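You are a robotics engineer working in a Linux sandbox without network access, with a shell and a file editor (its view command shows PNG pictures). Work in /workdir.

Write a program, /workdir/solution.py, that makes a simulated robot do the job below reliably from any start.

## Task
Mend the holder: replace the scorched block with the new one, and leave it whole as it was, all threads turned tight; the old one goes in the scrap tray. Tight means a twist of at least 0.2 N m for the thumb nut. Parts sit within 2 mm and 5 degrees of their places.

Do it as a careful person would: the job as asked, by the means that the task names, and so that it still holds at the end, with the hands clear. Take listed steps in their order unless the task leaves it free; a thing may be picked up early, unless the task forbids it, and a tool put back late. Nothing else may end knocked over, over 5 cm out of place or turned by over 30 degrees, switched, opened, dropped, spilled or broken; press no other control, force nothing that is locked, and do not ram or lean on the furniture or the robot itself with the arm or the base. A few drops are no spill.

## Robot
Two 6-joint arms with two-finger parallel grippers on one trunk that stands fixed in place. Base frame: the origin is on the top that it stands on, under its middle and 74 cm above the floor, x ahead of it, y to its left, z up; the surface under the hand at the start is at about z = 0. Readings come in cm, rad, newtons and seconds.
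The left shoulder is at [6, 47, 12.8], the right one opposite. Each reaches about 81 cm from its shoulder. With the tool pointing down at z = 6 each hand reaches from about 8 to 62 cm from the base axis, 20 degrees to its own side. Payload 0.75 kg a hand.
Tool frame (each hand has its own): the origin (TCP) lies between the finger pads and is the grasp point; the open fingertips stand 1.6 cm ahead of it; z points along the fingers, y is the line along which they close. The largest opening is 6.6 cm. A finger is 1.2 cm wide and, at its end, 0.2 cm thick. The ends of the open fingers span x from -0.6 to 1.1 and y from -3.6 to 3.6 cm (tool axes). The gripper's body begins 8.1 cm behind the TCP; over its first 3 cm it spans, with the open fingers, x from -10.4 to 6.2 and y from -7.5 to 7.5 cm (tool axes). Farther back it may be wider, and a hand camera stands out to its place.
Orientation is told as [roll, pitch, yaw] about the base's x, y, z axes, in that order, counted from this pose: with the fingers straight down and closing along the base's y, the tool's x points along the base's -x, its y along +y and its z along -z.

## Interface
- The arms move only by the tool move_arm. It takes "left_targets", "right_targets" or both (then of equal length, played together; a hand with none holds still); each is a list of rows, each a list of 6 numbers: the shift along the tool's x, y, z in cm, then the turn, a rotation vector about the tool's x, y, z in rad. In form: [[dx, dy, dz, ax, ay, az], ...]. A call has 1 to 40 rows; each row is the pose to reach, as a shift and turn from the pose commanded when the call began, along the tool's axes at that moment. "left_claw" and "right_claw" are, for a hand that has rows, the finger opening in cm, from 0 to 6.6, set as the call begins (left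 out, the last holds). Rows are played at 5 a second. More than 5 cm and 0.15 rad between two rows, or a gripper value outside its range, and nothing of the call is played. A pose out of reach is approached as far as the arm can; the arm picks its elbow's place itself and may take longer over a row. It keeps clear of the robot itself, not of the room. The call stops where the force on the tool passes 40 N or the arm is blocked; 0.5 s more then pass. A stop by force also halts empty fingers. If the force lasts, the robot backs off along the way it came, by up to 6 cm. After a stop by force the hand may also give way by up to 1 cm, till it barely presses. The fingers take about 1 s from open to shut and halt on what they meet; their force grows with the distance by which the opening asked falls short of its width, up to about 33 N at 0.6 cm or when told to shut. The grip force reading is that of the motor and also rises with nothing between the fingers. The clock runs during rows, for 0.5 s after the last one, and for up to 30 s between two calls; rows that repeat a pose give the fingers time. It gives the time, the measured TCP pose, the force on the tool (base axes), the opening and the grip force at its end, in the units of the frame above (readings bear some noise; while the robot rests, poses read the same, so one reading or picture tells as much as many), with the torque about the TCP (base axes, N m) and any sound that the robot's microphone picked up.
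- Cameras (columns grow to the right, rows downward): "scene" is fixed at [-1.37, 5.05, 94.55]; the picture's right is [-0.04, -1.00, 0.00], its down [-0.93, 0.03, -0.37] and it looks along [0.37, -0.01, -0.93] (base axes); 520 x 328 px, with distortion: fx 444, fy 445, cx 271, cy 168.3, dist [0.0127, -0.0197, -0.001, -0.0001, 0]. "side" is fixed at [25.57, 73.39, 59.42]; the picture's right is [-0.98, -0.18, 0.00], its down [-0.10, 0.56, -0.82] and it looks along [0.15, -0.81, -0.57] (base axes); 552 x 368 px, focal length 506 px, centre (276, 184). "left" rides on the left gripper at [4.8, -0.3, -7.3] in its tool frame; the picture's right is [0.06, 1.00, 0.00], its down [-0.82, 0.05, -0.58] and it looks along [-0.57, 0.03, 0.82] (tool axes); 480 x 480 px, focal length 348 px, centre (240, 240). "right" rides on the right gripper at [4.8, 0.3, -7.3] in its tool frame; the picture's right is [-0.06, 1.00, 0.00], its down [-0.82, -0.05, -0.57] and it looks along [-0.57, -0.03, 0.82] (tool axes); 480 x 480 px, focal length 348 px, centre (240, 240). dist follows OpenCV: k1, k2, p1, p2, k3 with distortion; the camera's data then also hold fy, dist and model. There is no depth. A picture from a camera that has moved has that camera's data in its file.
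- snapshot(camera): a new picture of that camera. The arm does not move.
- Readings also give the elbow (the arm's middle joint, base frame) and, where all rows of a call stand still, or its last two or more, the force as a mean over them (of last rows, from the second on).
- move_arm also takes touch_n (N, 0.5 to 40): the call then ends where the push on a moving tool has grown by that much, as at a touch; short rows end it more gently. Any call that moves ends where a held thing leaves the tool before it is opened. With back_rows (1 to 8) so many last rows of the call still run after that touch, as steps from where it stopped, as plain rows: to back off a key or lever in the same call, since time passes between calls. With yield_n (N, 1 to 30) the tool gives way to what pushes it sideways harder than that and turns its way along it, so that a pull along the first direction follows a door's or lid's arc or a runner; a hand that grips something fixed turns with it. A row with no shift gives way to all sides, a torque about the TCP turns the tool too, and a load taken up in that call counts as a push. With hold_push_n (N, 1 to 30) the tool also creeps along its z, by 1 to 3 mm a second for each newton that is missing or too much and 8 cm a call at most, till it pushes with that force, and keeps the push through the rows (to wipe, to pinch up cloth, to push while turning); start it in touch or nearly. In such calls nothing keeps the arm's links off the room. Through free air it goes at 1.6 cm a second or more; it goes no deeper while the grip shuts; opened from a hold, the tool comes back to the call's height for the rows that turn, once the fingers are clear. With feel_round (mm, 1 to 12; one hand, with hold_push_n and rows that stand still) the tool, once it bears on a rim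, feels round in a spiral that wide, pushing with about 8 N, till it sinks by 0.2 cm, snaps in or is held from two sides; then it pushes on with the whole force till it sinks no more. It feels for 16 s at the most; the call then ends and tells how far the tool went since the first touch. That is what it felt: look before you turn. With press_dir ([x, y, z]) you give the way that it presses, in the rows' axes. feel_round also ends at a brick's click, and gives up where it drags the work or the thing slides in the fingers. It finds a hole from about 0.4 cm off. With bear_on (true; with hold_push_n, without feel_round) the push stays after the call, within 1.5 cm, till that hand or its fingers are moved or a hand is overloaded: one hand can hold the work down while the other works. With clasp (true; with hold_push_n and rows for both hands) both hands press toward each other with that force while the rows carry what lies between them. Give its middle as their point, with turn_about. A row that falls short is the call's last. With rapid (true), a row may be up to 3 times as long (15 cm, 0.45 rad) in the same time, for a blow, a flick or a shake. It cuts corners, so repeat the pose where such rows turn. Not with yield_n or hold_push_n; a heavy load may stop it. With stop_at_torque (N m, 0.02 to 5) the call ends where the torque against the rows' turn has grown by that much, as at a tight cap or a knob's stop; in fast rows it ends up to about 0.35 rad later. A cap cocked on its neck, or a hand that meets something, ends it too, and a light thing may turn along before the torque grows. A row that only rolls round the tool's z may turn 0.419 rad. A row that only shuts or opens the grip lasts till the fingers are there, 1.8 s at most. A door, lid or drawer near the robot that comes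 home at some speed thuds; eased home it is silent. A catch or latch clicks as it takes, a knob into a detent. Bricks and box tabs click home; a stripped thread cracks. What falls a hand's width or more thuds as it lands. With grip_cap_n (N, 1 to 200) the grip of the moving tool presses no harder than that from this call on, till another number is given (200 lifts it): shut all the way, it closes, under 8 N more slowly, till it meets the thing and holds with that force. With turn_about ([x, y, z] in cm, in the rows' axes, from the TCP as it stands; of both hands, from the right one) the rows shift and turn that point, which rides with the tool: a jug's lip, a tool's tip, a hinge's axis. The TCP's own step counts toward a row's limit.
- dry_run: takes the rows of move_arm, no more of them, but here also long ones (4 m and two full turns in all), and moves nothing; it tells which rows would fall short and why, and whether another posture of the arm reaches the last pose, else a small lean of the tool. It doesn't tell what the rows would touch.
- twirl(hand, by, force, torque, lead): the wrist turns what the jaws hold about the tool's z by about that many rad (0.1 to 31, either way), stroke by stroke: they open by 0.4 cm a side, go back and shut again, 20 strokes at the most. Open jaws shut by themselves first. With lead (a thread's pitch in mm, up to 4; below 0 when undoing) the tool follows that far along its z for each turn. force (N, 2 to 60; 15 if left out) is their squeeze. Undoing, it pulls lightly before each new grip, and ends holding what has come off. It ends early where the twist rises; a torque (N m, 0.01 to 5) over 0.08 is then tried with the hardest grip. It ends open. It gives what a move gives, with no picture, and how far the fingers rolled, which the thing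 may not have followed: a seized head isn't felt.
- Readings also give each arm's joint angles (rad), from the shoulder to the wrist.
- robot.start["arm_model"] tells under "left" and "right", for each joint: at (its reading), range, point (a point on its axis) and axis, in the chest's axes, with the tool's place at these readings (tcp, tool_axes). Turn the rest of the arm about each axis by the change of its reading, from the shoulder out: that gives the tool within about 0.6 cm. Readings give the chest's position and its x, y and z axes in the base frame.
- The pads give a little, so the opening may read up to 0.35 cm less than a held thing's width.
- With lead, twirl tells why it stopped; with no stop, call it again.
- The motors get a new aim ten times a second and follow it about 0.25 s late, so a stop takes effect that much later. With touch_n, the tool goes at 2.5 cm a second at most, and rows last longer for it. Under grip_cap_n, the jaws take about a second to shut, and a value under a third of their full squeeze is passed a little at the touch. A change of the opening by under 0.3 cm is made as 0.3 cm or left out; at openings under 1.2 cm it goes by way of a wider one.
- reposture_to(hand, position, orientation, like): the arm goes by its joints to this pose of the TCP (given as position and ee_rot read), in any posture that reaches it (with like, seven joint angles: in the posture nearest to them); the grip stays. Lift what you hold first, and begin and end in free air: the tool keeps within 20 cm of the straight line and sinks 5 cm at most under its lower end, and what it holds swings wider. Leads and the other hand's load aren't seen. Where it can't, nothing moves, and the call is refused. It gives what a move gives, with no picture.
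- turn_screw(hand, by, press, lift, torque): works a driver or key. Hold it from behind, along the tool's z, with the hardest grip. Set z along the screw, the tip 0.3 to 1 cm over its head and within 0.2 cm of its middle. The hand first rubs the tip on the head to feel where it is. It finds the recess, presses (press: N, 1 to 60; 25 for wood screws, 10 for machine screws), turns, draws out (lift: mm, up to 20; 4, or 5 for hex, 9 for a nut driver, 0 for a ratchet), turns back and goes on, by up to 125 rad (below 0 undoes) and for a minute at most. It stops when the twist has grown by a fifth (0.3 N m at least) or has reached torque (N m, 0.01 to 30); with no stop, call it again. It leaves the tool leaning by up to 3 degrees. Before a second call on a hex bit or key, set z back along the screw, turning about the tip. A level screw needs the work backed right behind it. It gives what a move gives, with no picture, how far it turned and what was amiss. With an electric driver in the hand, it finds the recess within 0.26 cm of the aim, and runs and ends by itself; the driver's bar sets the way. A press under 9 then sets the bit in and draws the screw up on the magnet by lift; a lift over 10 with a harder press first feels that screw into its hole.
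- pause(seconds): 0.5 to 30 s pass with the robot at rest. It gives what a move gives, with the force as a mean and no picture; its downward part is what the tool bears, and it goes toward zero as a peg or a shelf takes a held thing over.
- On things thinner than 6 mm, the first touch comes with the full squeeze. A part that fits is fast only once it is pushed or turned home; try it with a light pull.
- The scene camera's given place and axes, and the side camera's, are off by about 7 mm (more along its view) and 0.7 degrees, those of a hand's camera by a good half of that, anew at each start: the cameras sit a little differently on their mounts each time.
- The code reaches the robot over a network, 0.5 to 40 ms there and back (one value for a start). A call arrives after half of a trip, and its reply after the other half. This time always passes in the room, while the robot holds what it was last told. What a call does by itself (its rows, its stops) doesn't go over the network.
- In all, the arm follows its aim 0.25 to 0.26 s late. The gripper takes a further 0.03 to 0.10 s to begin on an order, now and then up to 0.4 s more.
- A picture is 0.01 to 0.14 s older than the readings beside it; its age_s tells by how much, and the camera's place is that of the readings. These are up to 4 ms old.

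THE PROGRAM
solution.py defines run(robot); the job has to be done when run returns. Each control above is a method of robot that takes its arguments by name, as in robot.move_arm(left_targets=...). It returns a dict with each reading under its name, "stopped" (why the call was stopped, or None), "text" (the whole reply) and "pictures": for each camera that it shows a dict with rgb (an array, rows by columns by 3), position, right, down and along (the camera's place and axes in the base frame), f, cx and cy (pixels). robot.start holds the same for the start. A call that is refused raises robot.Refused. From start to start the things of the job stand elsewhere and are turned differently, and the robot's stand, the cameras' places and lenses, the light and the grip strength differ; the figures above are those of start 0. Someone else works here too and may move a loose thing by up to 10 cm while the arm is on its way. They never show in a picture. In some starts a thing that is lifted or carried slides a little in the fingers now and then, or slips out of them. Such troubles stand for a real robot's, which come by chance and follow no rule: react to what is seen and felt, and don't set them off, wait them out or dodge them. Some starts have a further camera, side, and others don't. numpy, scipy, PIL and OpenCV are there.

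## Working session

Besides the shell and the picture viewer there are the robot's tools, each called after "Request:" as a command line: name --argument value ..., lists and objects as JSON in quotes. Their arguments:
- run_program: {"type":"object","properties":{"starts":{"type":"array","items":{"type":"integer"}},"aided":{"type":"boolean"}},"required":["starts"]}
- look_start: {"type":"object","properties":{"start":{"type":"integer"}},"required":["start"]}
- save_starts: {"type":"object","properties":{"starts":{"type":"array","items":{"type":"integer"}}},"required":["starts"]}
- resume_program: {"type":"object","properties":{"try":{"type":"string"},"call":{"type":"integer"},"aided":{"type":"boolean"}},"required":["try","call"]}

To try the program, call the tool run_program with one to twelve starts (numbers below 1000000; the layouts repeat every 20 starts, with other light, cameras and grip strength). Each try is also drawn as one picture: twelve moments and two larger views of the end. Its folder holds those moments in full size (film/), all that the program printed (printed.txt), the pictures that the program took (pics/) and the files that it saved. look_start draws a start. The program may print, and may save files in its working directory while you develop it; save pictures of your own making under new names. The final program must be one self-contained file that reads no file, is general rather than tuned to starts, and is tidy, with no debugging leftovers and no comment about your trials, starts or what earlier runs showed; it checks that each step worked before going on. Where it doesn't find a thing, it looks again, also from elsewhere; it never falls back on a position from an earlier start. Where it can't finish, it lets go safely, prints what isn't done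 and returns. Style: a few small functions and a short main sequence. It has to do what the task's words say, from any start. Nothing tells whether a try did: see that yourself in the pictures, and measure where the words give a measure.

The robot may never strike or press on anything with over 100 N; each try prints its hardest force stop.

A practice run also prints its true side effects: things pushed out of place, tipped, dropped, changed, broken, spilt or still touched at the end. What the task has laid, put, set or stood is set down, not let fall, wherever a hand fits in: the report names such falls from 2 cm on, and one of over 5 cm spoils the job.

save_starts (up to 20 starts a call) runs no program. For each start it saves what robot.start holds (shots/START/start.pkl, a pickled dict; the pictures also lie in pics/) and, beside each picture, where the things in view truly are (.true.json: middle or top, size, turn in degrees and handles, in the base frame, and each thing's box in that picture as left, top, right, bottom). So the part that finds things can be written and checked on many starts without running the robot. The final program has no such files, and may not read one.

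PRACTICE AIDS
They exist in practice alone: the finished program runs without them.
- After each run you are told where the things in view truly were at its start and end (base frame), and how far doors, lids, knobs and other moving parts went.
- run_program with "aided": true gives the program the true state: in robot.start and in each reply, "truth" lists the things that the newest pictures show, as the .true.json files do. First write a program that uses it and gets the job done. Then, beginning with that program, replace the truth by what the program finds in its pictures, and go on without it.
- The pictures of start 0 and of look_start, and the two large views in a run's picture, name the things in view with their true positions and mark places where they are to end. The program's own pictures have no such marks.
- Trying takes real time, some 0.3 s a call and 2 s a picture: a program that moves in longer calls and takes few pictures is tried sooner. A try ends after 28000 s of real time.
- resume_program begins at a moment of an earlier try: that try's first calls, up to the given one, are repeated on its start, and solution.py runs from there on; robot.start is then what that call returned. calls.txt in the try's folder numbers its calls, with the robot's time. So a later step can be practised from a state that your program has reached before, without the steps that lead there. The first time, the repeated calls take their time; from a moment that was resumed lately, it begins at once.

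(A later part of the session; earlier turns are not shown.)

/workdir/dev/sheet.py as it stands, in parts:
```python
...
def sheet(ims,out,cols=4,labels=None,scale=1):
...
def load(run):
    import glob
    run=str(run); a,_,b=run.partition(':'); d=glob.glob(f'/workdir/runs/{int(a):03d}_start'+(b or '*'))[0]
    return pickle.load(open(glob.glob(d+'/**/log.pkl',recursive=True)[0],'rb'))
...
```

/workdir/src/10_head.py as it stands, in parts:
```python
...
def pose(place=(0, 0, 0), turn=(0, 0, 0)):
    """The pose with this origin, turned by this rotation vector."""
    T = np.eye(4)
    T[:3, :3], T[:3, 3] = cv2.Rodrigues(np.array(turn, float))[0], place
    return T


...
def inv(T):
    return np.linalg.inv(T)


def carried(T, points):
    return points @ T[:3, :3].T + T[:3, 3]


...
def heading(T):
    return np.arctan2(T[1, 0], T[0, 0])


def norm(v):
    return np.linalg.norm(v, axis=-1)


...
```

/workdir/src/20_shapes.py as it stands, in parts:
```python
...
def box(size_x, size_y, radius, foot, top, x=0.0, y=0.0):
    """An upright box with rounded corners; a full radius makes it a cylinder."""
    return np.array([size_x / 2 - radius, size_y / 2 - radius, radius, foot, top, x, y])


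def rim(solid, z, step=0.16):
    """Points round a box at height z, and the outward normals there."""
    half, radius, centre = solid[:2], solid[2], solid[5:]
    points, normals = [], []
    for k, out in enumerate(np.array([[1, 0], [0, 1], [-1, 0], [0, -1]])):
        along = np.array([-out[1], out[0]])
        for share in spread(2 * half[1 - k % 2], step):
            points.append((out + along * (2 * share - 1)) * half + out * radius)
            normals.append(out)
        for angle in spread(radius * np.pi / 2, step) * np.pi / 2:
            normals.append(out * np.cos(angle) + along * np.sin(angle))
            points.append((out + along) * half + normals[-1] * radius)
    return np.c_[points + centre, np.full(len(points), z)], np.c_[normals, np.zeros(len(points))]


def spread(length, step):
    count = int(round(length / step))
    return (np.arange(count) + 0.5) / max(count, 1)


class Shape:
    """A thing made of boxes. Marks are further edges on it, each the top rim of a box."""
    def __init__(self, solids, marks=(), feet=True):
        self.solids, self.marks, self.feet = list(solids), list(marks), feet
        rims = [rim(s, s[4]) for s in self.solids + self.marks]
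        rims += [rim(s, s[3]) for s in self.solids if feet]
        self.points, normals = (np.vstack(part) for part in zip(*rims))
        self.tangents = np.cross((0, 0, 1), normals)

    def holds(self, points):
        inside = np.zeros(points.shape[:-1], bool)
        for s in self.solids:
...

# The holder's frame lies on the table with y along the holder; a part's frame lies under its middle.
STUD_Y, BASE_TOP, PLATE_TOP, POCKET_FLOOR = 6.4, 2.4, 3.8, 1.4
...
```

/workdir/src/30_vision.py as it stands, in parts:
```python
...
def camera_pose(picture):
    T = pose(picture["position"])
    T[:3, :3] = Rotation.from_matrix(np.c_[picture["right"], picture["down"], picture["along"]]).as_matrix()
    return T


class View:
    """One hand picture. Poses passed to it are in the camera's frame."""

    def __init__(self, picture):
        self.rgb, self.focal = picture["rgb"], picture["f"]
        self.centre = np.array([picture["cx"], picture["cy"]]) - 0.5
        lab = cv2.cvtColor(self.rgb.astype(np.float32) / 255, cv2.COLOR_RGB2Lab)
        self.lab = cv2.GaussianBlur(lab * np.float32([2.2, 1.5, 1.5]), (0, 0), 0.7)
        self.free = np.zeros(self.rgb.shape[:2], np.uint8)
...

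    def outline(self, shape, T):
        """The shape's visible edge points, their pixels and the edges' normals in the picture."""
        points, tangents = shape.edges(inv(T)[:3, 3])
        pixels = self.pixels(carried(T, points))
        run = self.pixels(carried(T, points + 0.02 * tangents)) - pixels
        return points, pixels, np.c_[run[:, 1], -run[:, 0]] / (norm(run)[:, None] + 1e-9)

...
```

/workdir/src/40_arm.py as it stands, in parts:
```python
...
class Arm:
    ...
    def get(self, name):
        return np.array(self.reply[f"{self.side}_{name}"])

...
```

```bash
cd /workdir && cat runs/009_start24/printed.txt; cat runs/009_start24/calls.txt; python3 - <<'E'
import sys; sys.path.insert(0,'dev')
from sheet import *
ims=[]
for s in range(20,29):
    log=load(f'9:{s}'); p=log[-1][2]['pictures']['scene']; ims.append(cv2.resize(p['rgb'],(520,328)))
    print(s,p['rgb'].shape,{k:v for k,v in p.items() if k not in('rgb','right','down')})
sheet(ims,'view/a.png',3,list(range(20,29)))
E
```

```text
1 1.8 s move_arm
2 3.3 s move_arm
3 3.3 s snapshot
20 (328, 520, 3) {'position': array([ 4.28, -4.85, 95.88]), 'along': array([ 0.3114,  0.1517, -0.9381]), 'f': 382.6, 'cx': 271.0, 'cy': 168.3, 'fy': 383.5, 'dist': array([ 0.0127, -0.0197, -0.001 , -0.0001,  0.    ]), 'model': 'radial', 'age_s': 0.071}
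21 (328, 520, 3) {'position': array([ 9.16, -2.11, 93.27]), 'along': array([ 0.1668,  0.0303, -0.9855]), 'f': 386.9, 'cx': 271.0, 'cy': 168.3, 'fy': 387.7, 'dist': array([ 0.0127, -0.0197, -0.001 , -0.0001,  0.    ]), 'model': 'radial', 'age_s': 0.086}
22 (328, 520, 3) {'position': array([25.59, 11.74, 93.56]), 'along': array([ 0.0385, -0.1077, -0.9934]), 'f': 450.7, 'cx': 271.0, 'cy': 168.3, 'fy': 451.7, 'dist': array([ 0.0127, -0.0197, -0.001 , -0.0001,  0.    ]), 'model': 'radial', 'age_s': 0.078}
23 (328, 520, 3) {'position': array([-2.69, 17.16, 93.77]), 'along': array([ 0.3843, -0.1691, -0.9076]), 'f': 447.9, 'cx': 271.0, 'cy': 168.3, 'fy': 448.9, 'dist': array([ 0.0127, -0.0197, -0.001 , -0.0001,  0.    ]), 'model': 'radial', 'age_s': 0.025}
24 (328, 520, 3) {'position': array([  6.09, -14.1 , 108.38]), 'along': array([ 0.3356,  0.1954, -0.9215]), 'f': 401.9, 'cx': 271.0, 'cy': 168.3, 'fy': 402.7, 'dist': array([ 0.0127, -0.0197, -0.001 , -0.0001,  0.    ]), 'model': 'radial', 'age_s': 0.088}
25 (328, 520, 3) {'position': array([ 14.98, -12.22,  92.44]), 'along': array([ 0.1538,  0.1526, -0.9762]), 'f': 379.4, 'cx': 271.0, 'cy': 168.3, 'fy': 380.3, 'dist': array([ 0.0127, -0.0197, -0.001 , -0.0001,  0.    ]), 'model': 'radial', 'age_s': 0.066}
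26 (328, 520, 3) {'position': array([ 4.04,  3.14, 93.09]), 'along': array([ 0.2841,  0.0119, -0.9587]), 'f': 399.4, 'cx': 271.0, 'cy': 168.3, 'fy': 400.3, 'dist': array([ 0.0127, -0.0197, -0.001 , -0.0001,  0.    ]), 'model': 'radial', 'age_s': 0.109}
27 (328, 520, 3) {'position': array([  3.53,  -6.52, 100.03]), 'along': array([ 0.2234,  0.0128, -0.9746]), 'f': 327.2, 'cx': 271.0, 'cy': 168.3, 'fy': 327.9, 'dist': array([ 0.0127, -0.0197, -0.001 , -0.0001,  0.    ]), 'model': 'radial', 'age_s': 0.089}
28 (328, 520, 3) {'position': array([13.52,  9.31, 97.34]), 'along': array([ 0.1461, -0.0075, -0.9892]), 'f': 450.7, 'cx': 271.0, 'cy': 168.3, 'fy': 451.7, 'dist': array([ 0.0127, -0.0197, -0.001 , -0.0001,  0.    ]), 'model': 'radial', 'age_s': 0.117}
```

View /workdir/view/a.png

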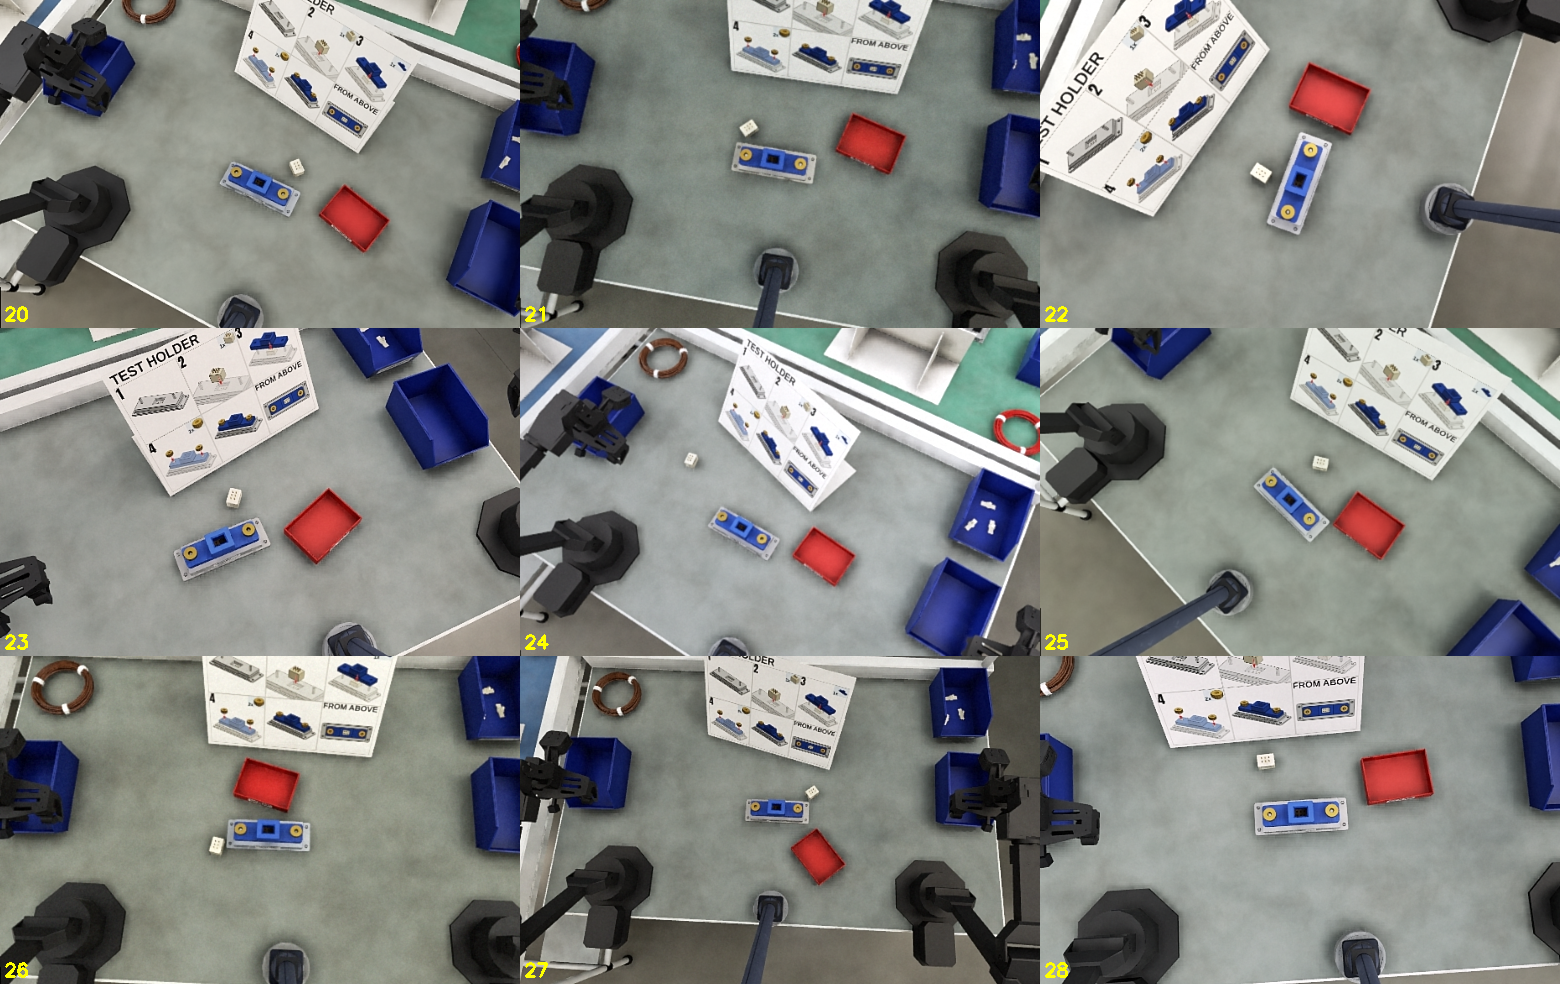

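```bash
cd /workdir && cat > dev/col1.py <<'E'
import sys,pickle,glob; sys.path.insert(0,'/workdir/dev')
from sheet import *
for f in sorted(glob.glob('/workdir/src/[1-3]*.py')): exec(open(f).read())
np.set_printoptions(precision=2,suppress=True,linewidth=200,floatmode='fixed',sign=' ')
def proj(p,P):
    T=inv(camera_pose(p)); K=np.array([[p['f'],0,p['cx']-.5],[0,p.get('fy',p['f']),p['cy']-.5],[0,0,1]])
    return cv2.projectPoints(carried(T,P.reshape(-1,3)),np.zeros(3),np.zeros(3),K,p.get('dist'))[0].reshape(*P.shape[:-1],2).astype(np.float32)
X,Y=np.meshgrid(np.arange(0,64,.25),np.arange(-56,56,.25),indexing='ij')
ims=[]
for s in range(20,30):
    o=load(f'9:{s}')[-1][2]; p=o['pictures']['scene']
    top=cv2.remap(p['rgb'],proj(p,np.dstack([X,Y,X*0+2.5])),None,cv2.INTER_LINEAR)
    seen=top.max(2)>0
    lg=np.log(top.astype(np.float32)+8); tab=np.median(lg[seen&(X>8)&(X<45)&(abs(Y)<35)],0); lg-=tab
    F=np.dstack([lg.mean(2),lg[...,0]-lg[...,1],lg[...,2]-lg[...,1]])
    out=[]
    for n in ('block','thumb nut','connector nest','scrap tray'):
        t=[t for t in o['truth'] if t['name']==n and 'centre' in t][0]
        m=np.hypot(X-t['centre'][0],Y-t['centre'][1])<(3.5 if n!='scrap tray' else 3)
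        key={'block':F[...,0],'thumb nut':-F[...,2],'connector nest':F[...,2],'scrap tray':F[...,1]}[n]
        i=np.argsort(-key[m])[:{'block':100,'thumb nut':60}.get(n,300)]; out.append(np.median(F[m][i],0))
    m=seen&(X>8)&(X<20)&(abs(Y)<30)&(Y>0)
    print(s,np.exp(tab).round(),*out,'table sd',F[m].std(0))
    if s<26: ims.append(np.uint8(np.clip(np.exp(lg)*120,0,255))[::-1,::-1])
sheet(ims,'/workdir/view/a.png',3)
E
python3 dev/col1.py
```

```text
20 [ 155.00  156.00  146.00] [ 0.42  0.03 -0.00] [-0.09  0.15 -0.52] [-0.66 -0.43  0.78] [-0.48  1.17  0.03] table sd [ 0.03  0.01  0.00]
21 [ 134.00  142.00  134.00] [ 0.52  0.07 -0.01] [ 0.03  0.23 -0.60] [-0.42 -0.37  0.75] [-0.42  1.24 -0.04] table sd [ 0.05  0.01  0.01]
22 [ 158.00  160.00  153.00] [ 0.49  0.02 -0.01] [ 0.07  0.15 -0.57] [-0.30 -0.36  0.66] [-0.30  1.03  0.03] table sd [ 0.07  0.01  0.01]Traceback (most recent call last):
  File "/workdir/dev/col1.py", line 18, in <module>
    t=[t for t in o['truth'] if t['name']==n and 'centre' in t][0]
      ~~~~~~~~~~~~~~~~~~~~~~~~~~~~~~~~~~~~~~~~~~~~~~~~~~~~~~~~~^^^
IndexError: list index out of range
```

View /workdir/view/a.png

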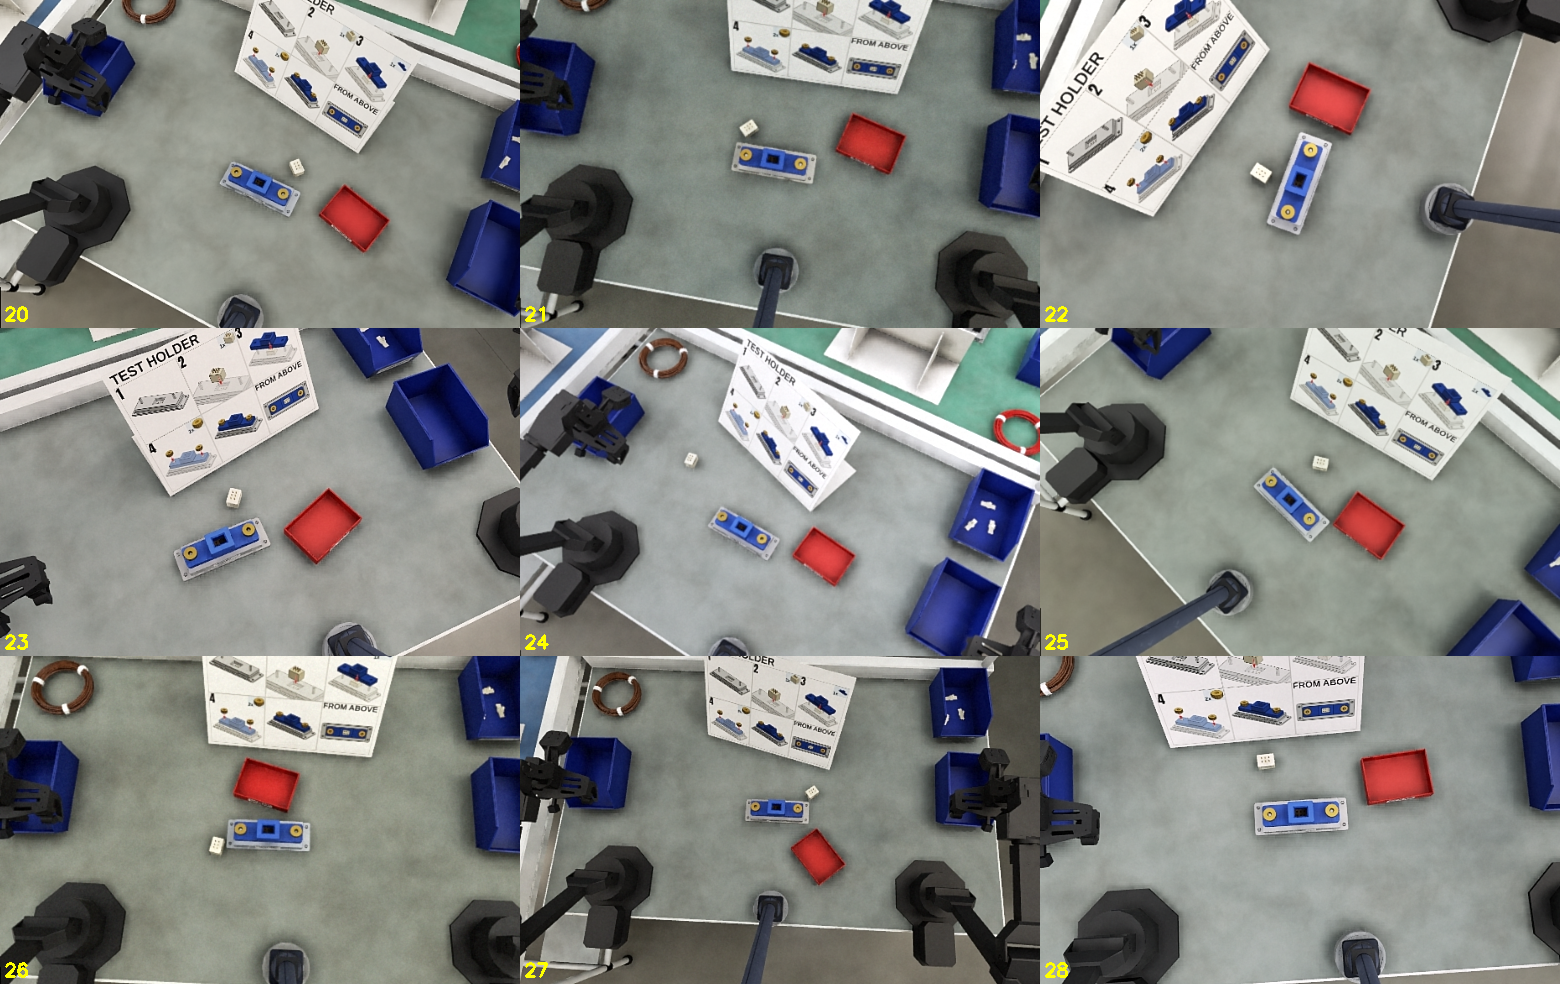

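```bash
cd /workdir && python3 - <<'E'
import re
s=open('src/20_shapes.py').read()
a=s.index("# The holder's frame lies")
s=s[:a]+'''def rod(width, foot, top, y=0.0):
    return box(width, width, width / 2, foot, top, y=y)


def shifted(boxes, T):
    return [b + (0, 0, 0, T[2, 3], T[2, 3], T[0, 3], T[1, 3]) for b in boxes]


# A thing's frame lies under its middle, with y along its length.
STUDS, STUD_TOP, PITCH = (-6.4, 6.4), 4.54, 0.125
BASE = Shape([box(7.15, 20.07, 0.57, 0, 0.49), box(6.32, 16.3, 0.36, 0.49, 2.4)] + [rod(0.78, 2.4, 4.44, y) for y in STUDS],
             [box(2.96, 3.97, 0, 0, 2.4)] + [rod(0.58, 0, STUD_TOP, y) for y in STUDS], feet=False)
NEST = Shape([box(4.4, 16, 0.62, 0, 1.4), box(4.4, 5.2, 0.34, 1.4, 3.6)],
             [box(2.3, 3.1, 0, 0, 3.6)] + [rod(0.86, 0, 1.4, y) for y in STUDS])
NUT = Shape([rod(2.64, 0.4, 1.6)], [rod(0.86, 0, 1.6)])
BLOCK = Shape([box(2.6, 3.6, 0.1, 0, 2.29)])
TRAY = Shape([box(10, 14, 0.1, 0, 2.8)], feet=False)
TRAY_FLOOR = 0.4
'''
s=s.replace("""        self.tangents = np.cross((0, 0, 1), normals)
""","""        self.tangents = np.cross((0, 0, 1), normals)
        self.hull = np.vstack([rim(s, z, 0.4)[0] for s in self.solids for z in s[3:5]])
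        self.size = self.hull.max(0) * (2, 2, 1)
""")
s=s.replace("for angle in spread(radius * np.pi / 2, step) * np.pi / 2:","for angle in spread(max(radius * np.pi / 2, step), step) * np.pi / 2:")
s=s.replace('''

def rod(''','''

def rod(''')
open('src/20_shapes.py','w').write(s)

s=open('src/30_vision.py').read()
s=s.replace('''class View:''','''def colours(rgb, table):
    """Masks of the colours that matter, judged against the table's, which is the median within that mask."""
    logs = np.log(rgb.astype(np.float32) + 8)
    red, green, blue = np.moveaxis(logs - np.median(logs[table], 0), -1, 0)
    light, tint = (red + green + blue) / 3, (red - green) + 1j * (green - blue)
    hue = np.where(np.abs(tint) > 0.25, np.angle(tint, deg=True), np.nan)
    return {"table": (np.abs(light) < 0.22) & (np.abs(tint) < 0.12), "white": (light > 0.22) & np.isnan(hue),
            "red": np.abs(hue) < 20, "brown": np.abs(hue - 39) < 18, "brass": np.abs(hue - 80) < 22,
            "blue": np.abs(hue + 120) < 30}


class View:''')
s=s.replace('''    def outline(self''','''    def silhouette(self, shape, T):
        return cv2.convexHull(np.int32(np.round(self.pixels(carried(T, shape.hull)))))[:, 0]

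    def share(self, colour, shape, T):
        """How much of the shape's silhouette has this colour."""
        inside = cv2.fillConvexPoly(np.zeros_like(self.free), self.silhouette(shape, T), 1) & self.free
        plain = (np.ptp(self.rgb, axis=2) < 0.25 * self.rgb.max(2)) & (self.rgb.max(2) > 50)
        return colours(self.rgb, plain)[colour][inside > 0].sum() / max(inside.sum(), 1)

    def outline(self''')
open('src/30_vision.py','w').write(s)
E
cat > src/35_map.py <<'E'
# ---------------------------------------------------------------- the table from above

CELL = 0.25
GRID = np.dstack(np.meshgrid(np.arange(0, 66, CELL), np.arange(-60, 60, CELL), indexing="ij"))


def cells(points):
    index = np.int32(np.round((points[..., :2] - GRID[0, 0]) / CELL))
    return tuple(np.moveaxis(np.clip(index, 0, np.array(GRID.shape[:2]) - 1), -1, 0))


def morph(image, operation, radius):
    size = 2 * round(radius / CELL) + 1
    return cv2.morphologyEx(np.float32(image), operation, cv2.getStructuringElement(cv2.MORPH_ELLIPSE, (size, size)))


def depth_in(mask):
    return cv2.distanceTransform(np.uint8(mask), cv2.DIST_L2, 5) * CELL


def blobs(mask):
    return cv2.findContours(np.uint8(mask), cv2.RETR_EXTERNAL, cv2.CHAIN_APPROX_SIMPLE)[0]


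def relief(solids, T):
    """The height map of these boxes at this pose."""
    heights = np.zeros(GRID.shape[:2], np.float32)
    for solid in sorted(solids, key=lambda s: s[4]):
        corners = carried(T, np.vstack([rim(solid, z, 0.4)[0] for z in solid[3:5]]))
        cv2.fillConvexPoly(heights, cv2.convexHull(np.c_[cells(corners)[::-1]]), corners[:, 2].max())
    return heights


class Plan:
    """Any camera's picture, redrawn as a map of the table's colours."""
    LEVEL = 2.0

    def __init__(self, picture, camera, holder=None):
        self.eye = camera[:3, 3]
        points = carried(inv(camera), np.dstack([GRID, np.full(GRID.shape[:2], self.LEVEL)]))
        lens = np.array([[picture["f"], 0, picture["cx"]], [0, picture.get("fy", picture["f"]), picture["cy"]], [0, 0, 1]])
        pixels = cv2.projectPoints(points.reshape(-1, 3), np.zeros(3), np.zeros(3), lens, picture.get("dist"))[0]
        pixels = np.float32(pixels).reshape(GRID.shape) - 0.5
        self.seen = (points[..., 2] > 0.6 * norm(points)) & (pixels > 1).all(2) & (pixels < np.array(picture["rgb"].shape[1::-1]) - 2).all(2)
        self.rgb = cv2.remap(picture["rgb"], pixels, None, cv2.INTER_LINEAR)
        plain = self.seen & (np.ptp(self.rgb, axis=2) < 0.25 * self.rgb.max(2)) & (self.rgb.max(2) > 50)
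        self.masks = {name: mask & self.seen for name, mask in colours(self.rgb, plain).items()}
        self.holder = np.zeros_like(self.seen) if holder is None else morph(relief(BASE.solids, holder), cv2.MORPH_DILATE, 0.5) > 0
        clutter = self.seen & ~self.masks["table"] & ~self.holder & (morph(self.masks["red"], cv2.MORPH_DILATE, 1) == 0)
        large = [blob for blob in blobs(morph(morph(clutter, cv2.MORPH_CLOSE, 0.5), cv2.MORPH_OPEN, 2.25))
                 if cv2.contourArea(blob) * CELL ** 2 > 220]
        self.furniture = cv2.drawContours(np.zeros(self.seen.shape, np.uint8), large, -1, 1, -1) > 0

    def candidates(self, colour, size):
        """Poses of the patches that have this colour and about this size, the best first."""
        mask = self.masks[colour] & ~self.furniture & ~(self.holder & (colour == "white"))
        found = []
        for blob in blobs(morph(morph(mask, cv2.MORPH_CLOSE, 0.5), cv2.MORPH_OPEN, 0.5)):
            corners = cv2.boxPoints(cv2.minAreaRect(blob))[:, ::-1] * CELL + GRID[0, 0]
            short, long = sorted(np.diff(corners[:3], axis=0), key=norm)
            misfit = np.abs(np.log((norm(np.array([short, long])) + CELL) / size[:2])).max()
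            ray = np.r_[corners.mean(0), self.LEVEL] - self.eye
            place = self.eye + ray * (0.7 * size[2] - self.eye[2]) / ray[2]
            if misfit < 0.6:
                found.append((misfit, pose((*place[:2], 0), (0, 0, np.arctan2(-long[0], long[1])))))
        return [T for _, T in sorted(found, key=lambda f: f[0])]

    def find_holder(self):
        """The holder's pose, from a blue plate with a brass nut at each end."""
        nuts = [T[:3, 3] for T in self.candidates("brass", (2.6, 2.6, 7.2))]
        for nest in self.candidates("blue", (4.4, 14, 6)):
            for a, b in itertools.permutations(nuts, 2):
                if b[1] > a[1] and abs(norm(b - a) - np.ptp(STUDS)) < 1 and norm((a + b) / 2 - nest[:3, 3]) < 2:
                    return pose((a + b) / 2, (0, 0, np.arctan2(a[0] - b[0], b[1] - a[1])))
        return None


E
cat > dev/map1.py <<'E'
import sys,pickle,glob,time,json; sys.path.insert(0,'/workdir/dev')
from sheet import *
for f in sorted(glob.glob('/workdir/src/[1-3]*.py')): exec(open(f).read())
np.set_printoptions(precision=1,suppress=True,linewidth=200,floatmode='fixed',sign=' ')
def paint(pl):
    im=pl.rgb.copy()//2
    for n,c in dict(white=(255,255,255),red=(255,0,0),brown=(160,80,0),brass=(255,220,0),blue=(0,80,255)).items(): im[pl.masks[n]]=c
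    cv2.drawContours(im,blobs(pl.furniture),-1,(0,255,0),1); cv2.drawContours(im,blobs(pl.holder),-1,(255,0,255),1)
    return im[::-1,::-1]
def truth(s):
    th={}
    for f in glob.glob(f'/workdir/shots/{s%20}/pics/*.true.json'):
        for t in json.load(open(f))['things']:
            if 'centre' in t: th[t['name']]=t
    return th
if __name__=='__main__':
  ims=[]
  for s in list(range(20,30))+list(range(20)):
    p=(load(f'9:{s}')[-1][2] if s>=20 else pickle.load(open(f'/workdir/shots/{s}/start.pkl','rb')))['pictures']['scene']; th=truth(s)
    t0=time.time(); H=Plan(p,camera_pose(p)).find_holder(); t0=time.time()-t0
    if H is None: print(s,'no holder'); ims.append(paint(Plan(p,camera_pose(p)))); continue
    pl=Plan(p,camera_pose(p),H); off=H[:2,3]-th['connector nest']['centre'][:2]
    e=lambda n,c,sh:[(T[:2,3]-off-th[n]['centre'][:2]) for T in pl.candidates(c,sh.size)] if n in th else None
    print(s,off,'%.1f'%np.degrees(heading(H)),'B',e('block','white',BLOCK),'T',e('scrap tray','red',TRAY),len(pl.candidates('brown',BLOCK.size)),len(pl.candidates('brass',NUT.size)),len(pl.candidates('blue',NEST.size)),'%.2f'%t0)
    if s in (20,22,26,27,28,29): ims.append(paint(pl))
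  sheet(ims[:9],'/workdir/view/a.png',3)
E
python3 dev/map1.py | sed 's/array//g'
```

```text
20 [ 0.2  0.7] 0.2 B [([ 0.4, -0.0])] T [([-0.1, -0.4])] 0 2 1 0.09
21 [ 0.9  0.1] 0.6 B [([ 0.2,  0.1]), ([ 32.4, -13.0]), ([ 21.6, -35.0])] T [([ 0.3, -0.2])] 1 2 1 0.06
22 [ 0.8  0.2] -1.1 B [([ 0.3, -0.0]), ([ 16.6,   8.0])] T [([-0.0, -0.2])] 0 2 1 0.06
23 [ 0.2 -0.4] 0.3 B [([ 8.9,  4.0]), ([ 0.4, -0.4])] T [([-0.1, -0.2])] 0 2 1 0.06
24 [-0.4 -0.3] 0.4 B [([ 0.0,  0.1]), ([ 11.1, -23.1])] T [([ 0.0,  0.2])] 0 2 1 0.06
25 [ 0.1 -0.6] 0.5 B [([ 0.3,  0.0]), ([ 27.7,   3.7]), ([ 21.0, -21.6])] T [([ 0.1, -0.1])] 0 2 1 0.06
26 [-0.7 -0.2] 0.0 B [([ 0.0, -0.0]), ([ 34.8,  42.5])] T [([-0.2,  0.0])] 0 2 1 0.06
27 [ 0.7 -0.6] 0.5 B [([ 0.4, -0.1])] T [([ 0.2, -0.2])] 1 2 1 0.06
28 [ 0.2  0.6] 1.1 B [([ 0.3,  0.3]), ([ 22.5, -16.1]), ([ 20.8,   2.2]), ([ 11.5, -20.9])] T [([ 0.3, -0.0])] 0 2 1 0.06
29 [ 0.9 -0.4] 0.5 B [([-0.0,  0.2]), ([ 37.2, -24.6])] T [([-0.1, -0.3])] 1 2 1 0.06
0 [ 2.5 -0.2] 0.0 B [([ 0.5, -0.3])] T [([-0.0, -0.5])] 0 2 1 0.06
1 [ 0.2 -0.1] -0.3 B [([ 0.5,  0.2]), ([ 14.9, -19.7]), ([-31.0,   9.9]), ([ 16.4, -32.5])] T [([-0.3,  0.0])] 1 2 1 0.06
2 [ 0.2 -0.4] -0.0 B [([ 0.2,  0.0]), ([ 16.9,   8.8]), ([27.7, -7.1])] T [([ 0.1, -0.0])] 1 2 1 0.06
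3 [-0.2 -0.6] -0.3 B [([-0.1,  0.0]), ([ 19.0,  14.4])] T [([-0.0,  0.4])] 0 2 1 0.06
4 [ 0.7 -0.1] -0.5 B [([ 0.5,  0.2]), ([  8.4, -40.6]), ([ 23.5, -37.4])] T [([-0.2,  0.0])] 0 2 1 0.07
5 [-0.0 -1.4] -0.5 B [([ 0.2,  0.0]), ([  9.5,  12.5])] T [([-0.1, -0.0])] 0 2 1 0.06
6 [-0.1 -0.5] 0.5 B [([-0.0,  0.1]), ([ 39.0,   4.6]), ([27.6, -2.3]), ([ 34.6,  42.6])] T [([-0.1,  0.1])] 0 2 1 0.06
7 [-1.1  0.7] 0.8 B [([ 0.2, -0.1]), ([ 30.5,  14.2]), ([ 30.4,   1.2])] T [([ 0.2, -0.1])] 1 2 1 0.06
8 no holder
9 no holder
10 [-0.1 -0.6] 0.0 B [([-0.1,  0.2]), ([ 34.1,  42.7])] T [([-0.0,  0.2])] 1 2 1 0.07
11 [-1.4 -1.4] -0.3 B [([ 15.8, -43.3])] T [([-0.1, -0.1])] 0 2 1 0.07
12 [-0.1  0.4] -0.5 B [([ 0.2, -0.1]), ([20.6, -2.2]), ([ 27.8, -76.9])] T [([-0.1,  0.2])] 0 2 1 0.06
13 [ 0.7 -1.9] 0.0 B [([ 0.0,  0.1]), ([ 45.3, -12.6])] T None 0 2 1 0.06
14 no holder
15 [-3.1 -2.3] -0.3 B [([ 0.2, -0.0]), ([ 34.9,  51.9])] T [([ 0.0,  0.1])] 0 2 1 0.06
16 [ 0.9  0.4] 0.0 B [([ 0.1,  0.1]), ([ 40.3, -25.2])] T [([-0.2,  0.1])] 2 2 1 0.06
17 [-1.8 -0.8] 0.3 B [([ 43.1,  14.8]), ([ 0.0, -0.1])] T [([-0.0, -0.1])] 1 2 1 0.06
18 [-0.2 -0.1] 0.0 B [([ 0.3, -0.0]), ([ 23.9,  53.2])] T [([-0.1,  0.2])] 1 2 1 0.06
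19 [-1.6 -1.1] 0.5 B [([ 0.1,  0.1]), ([53.8, -0.6])] T [([ 0.0,  0.3])] 0 2 1 0.06
```

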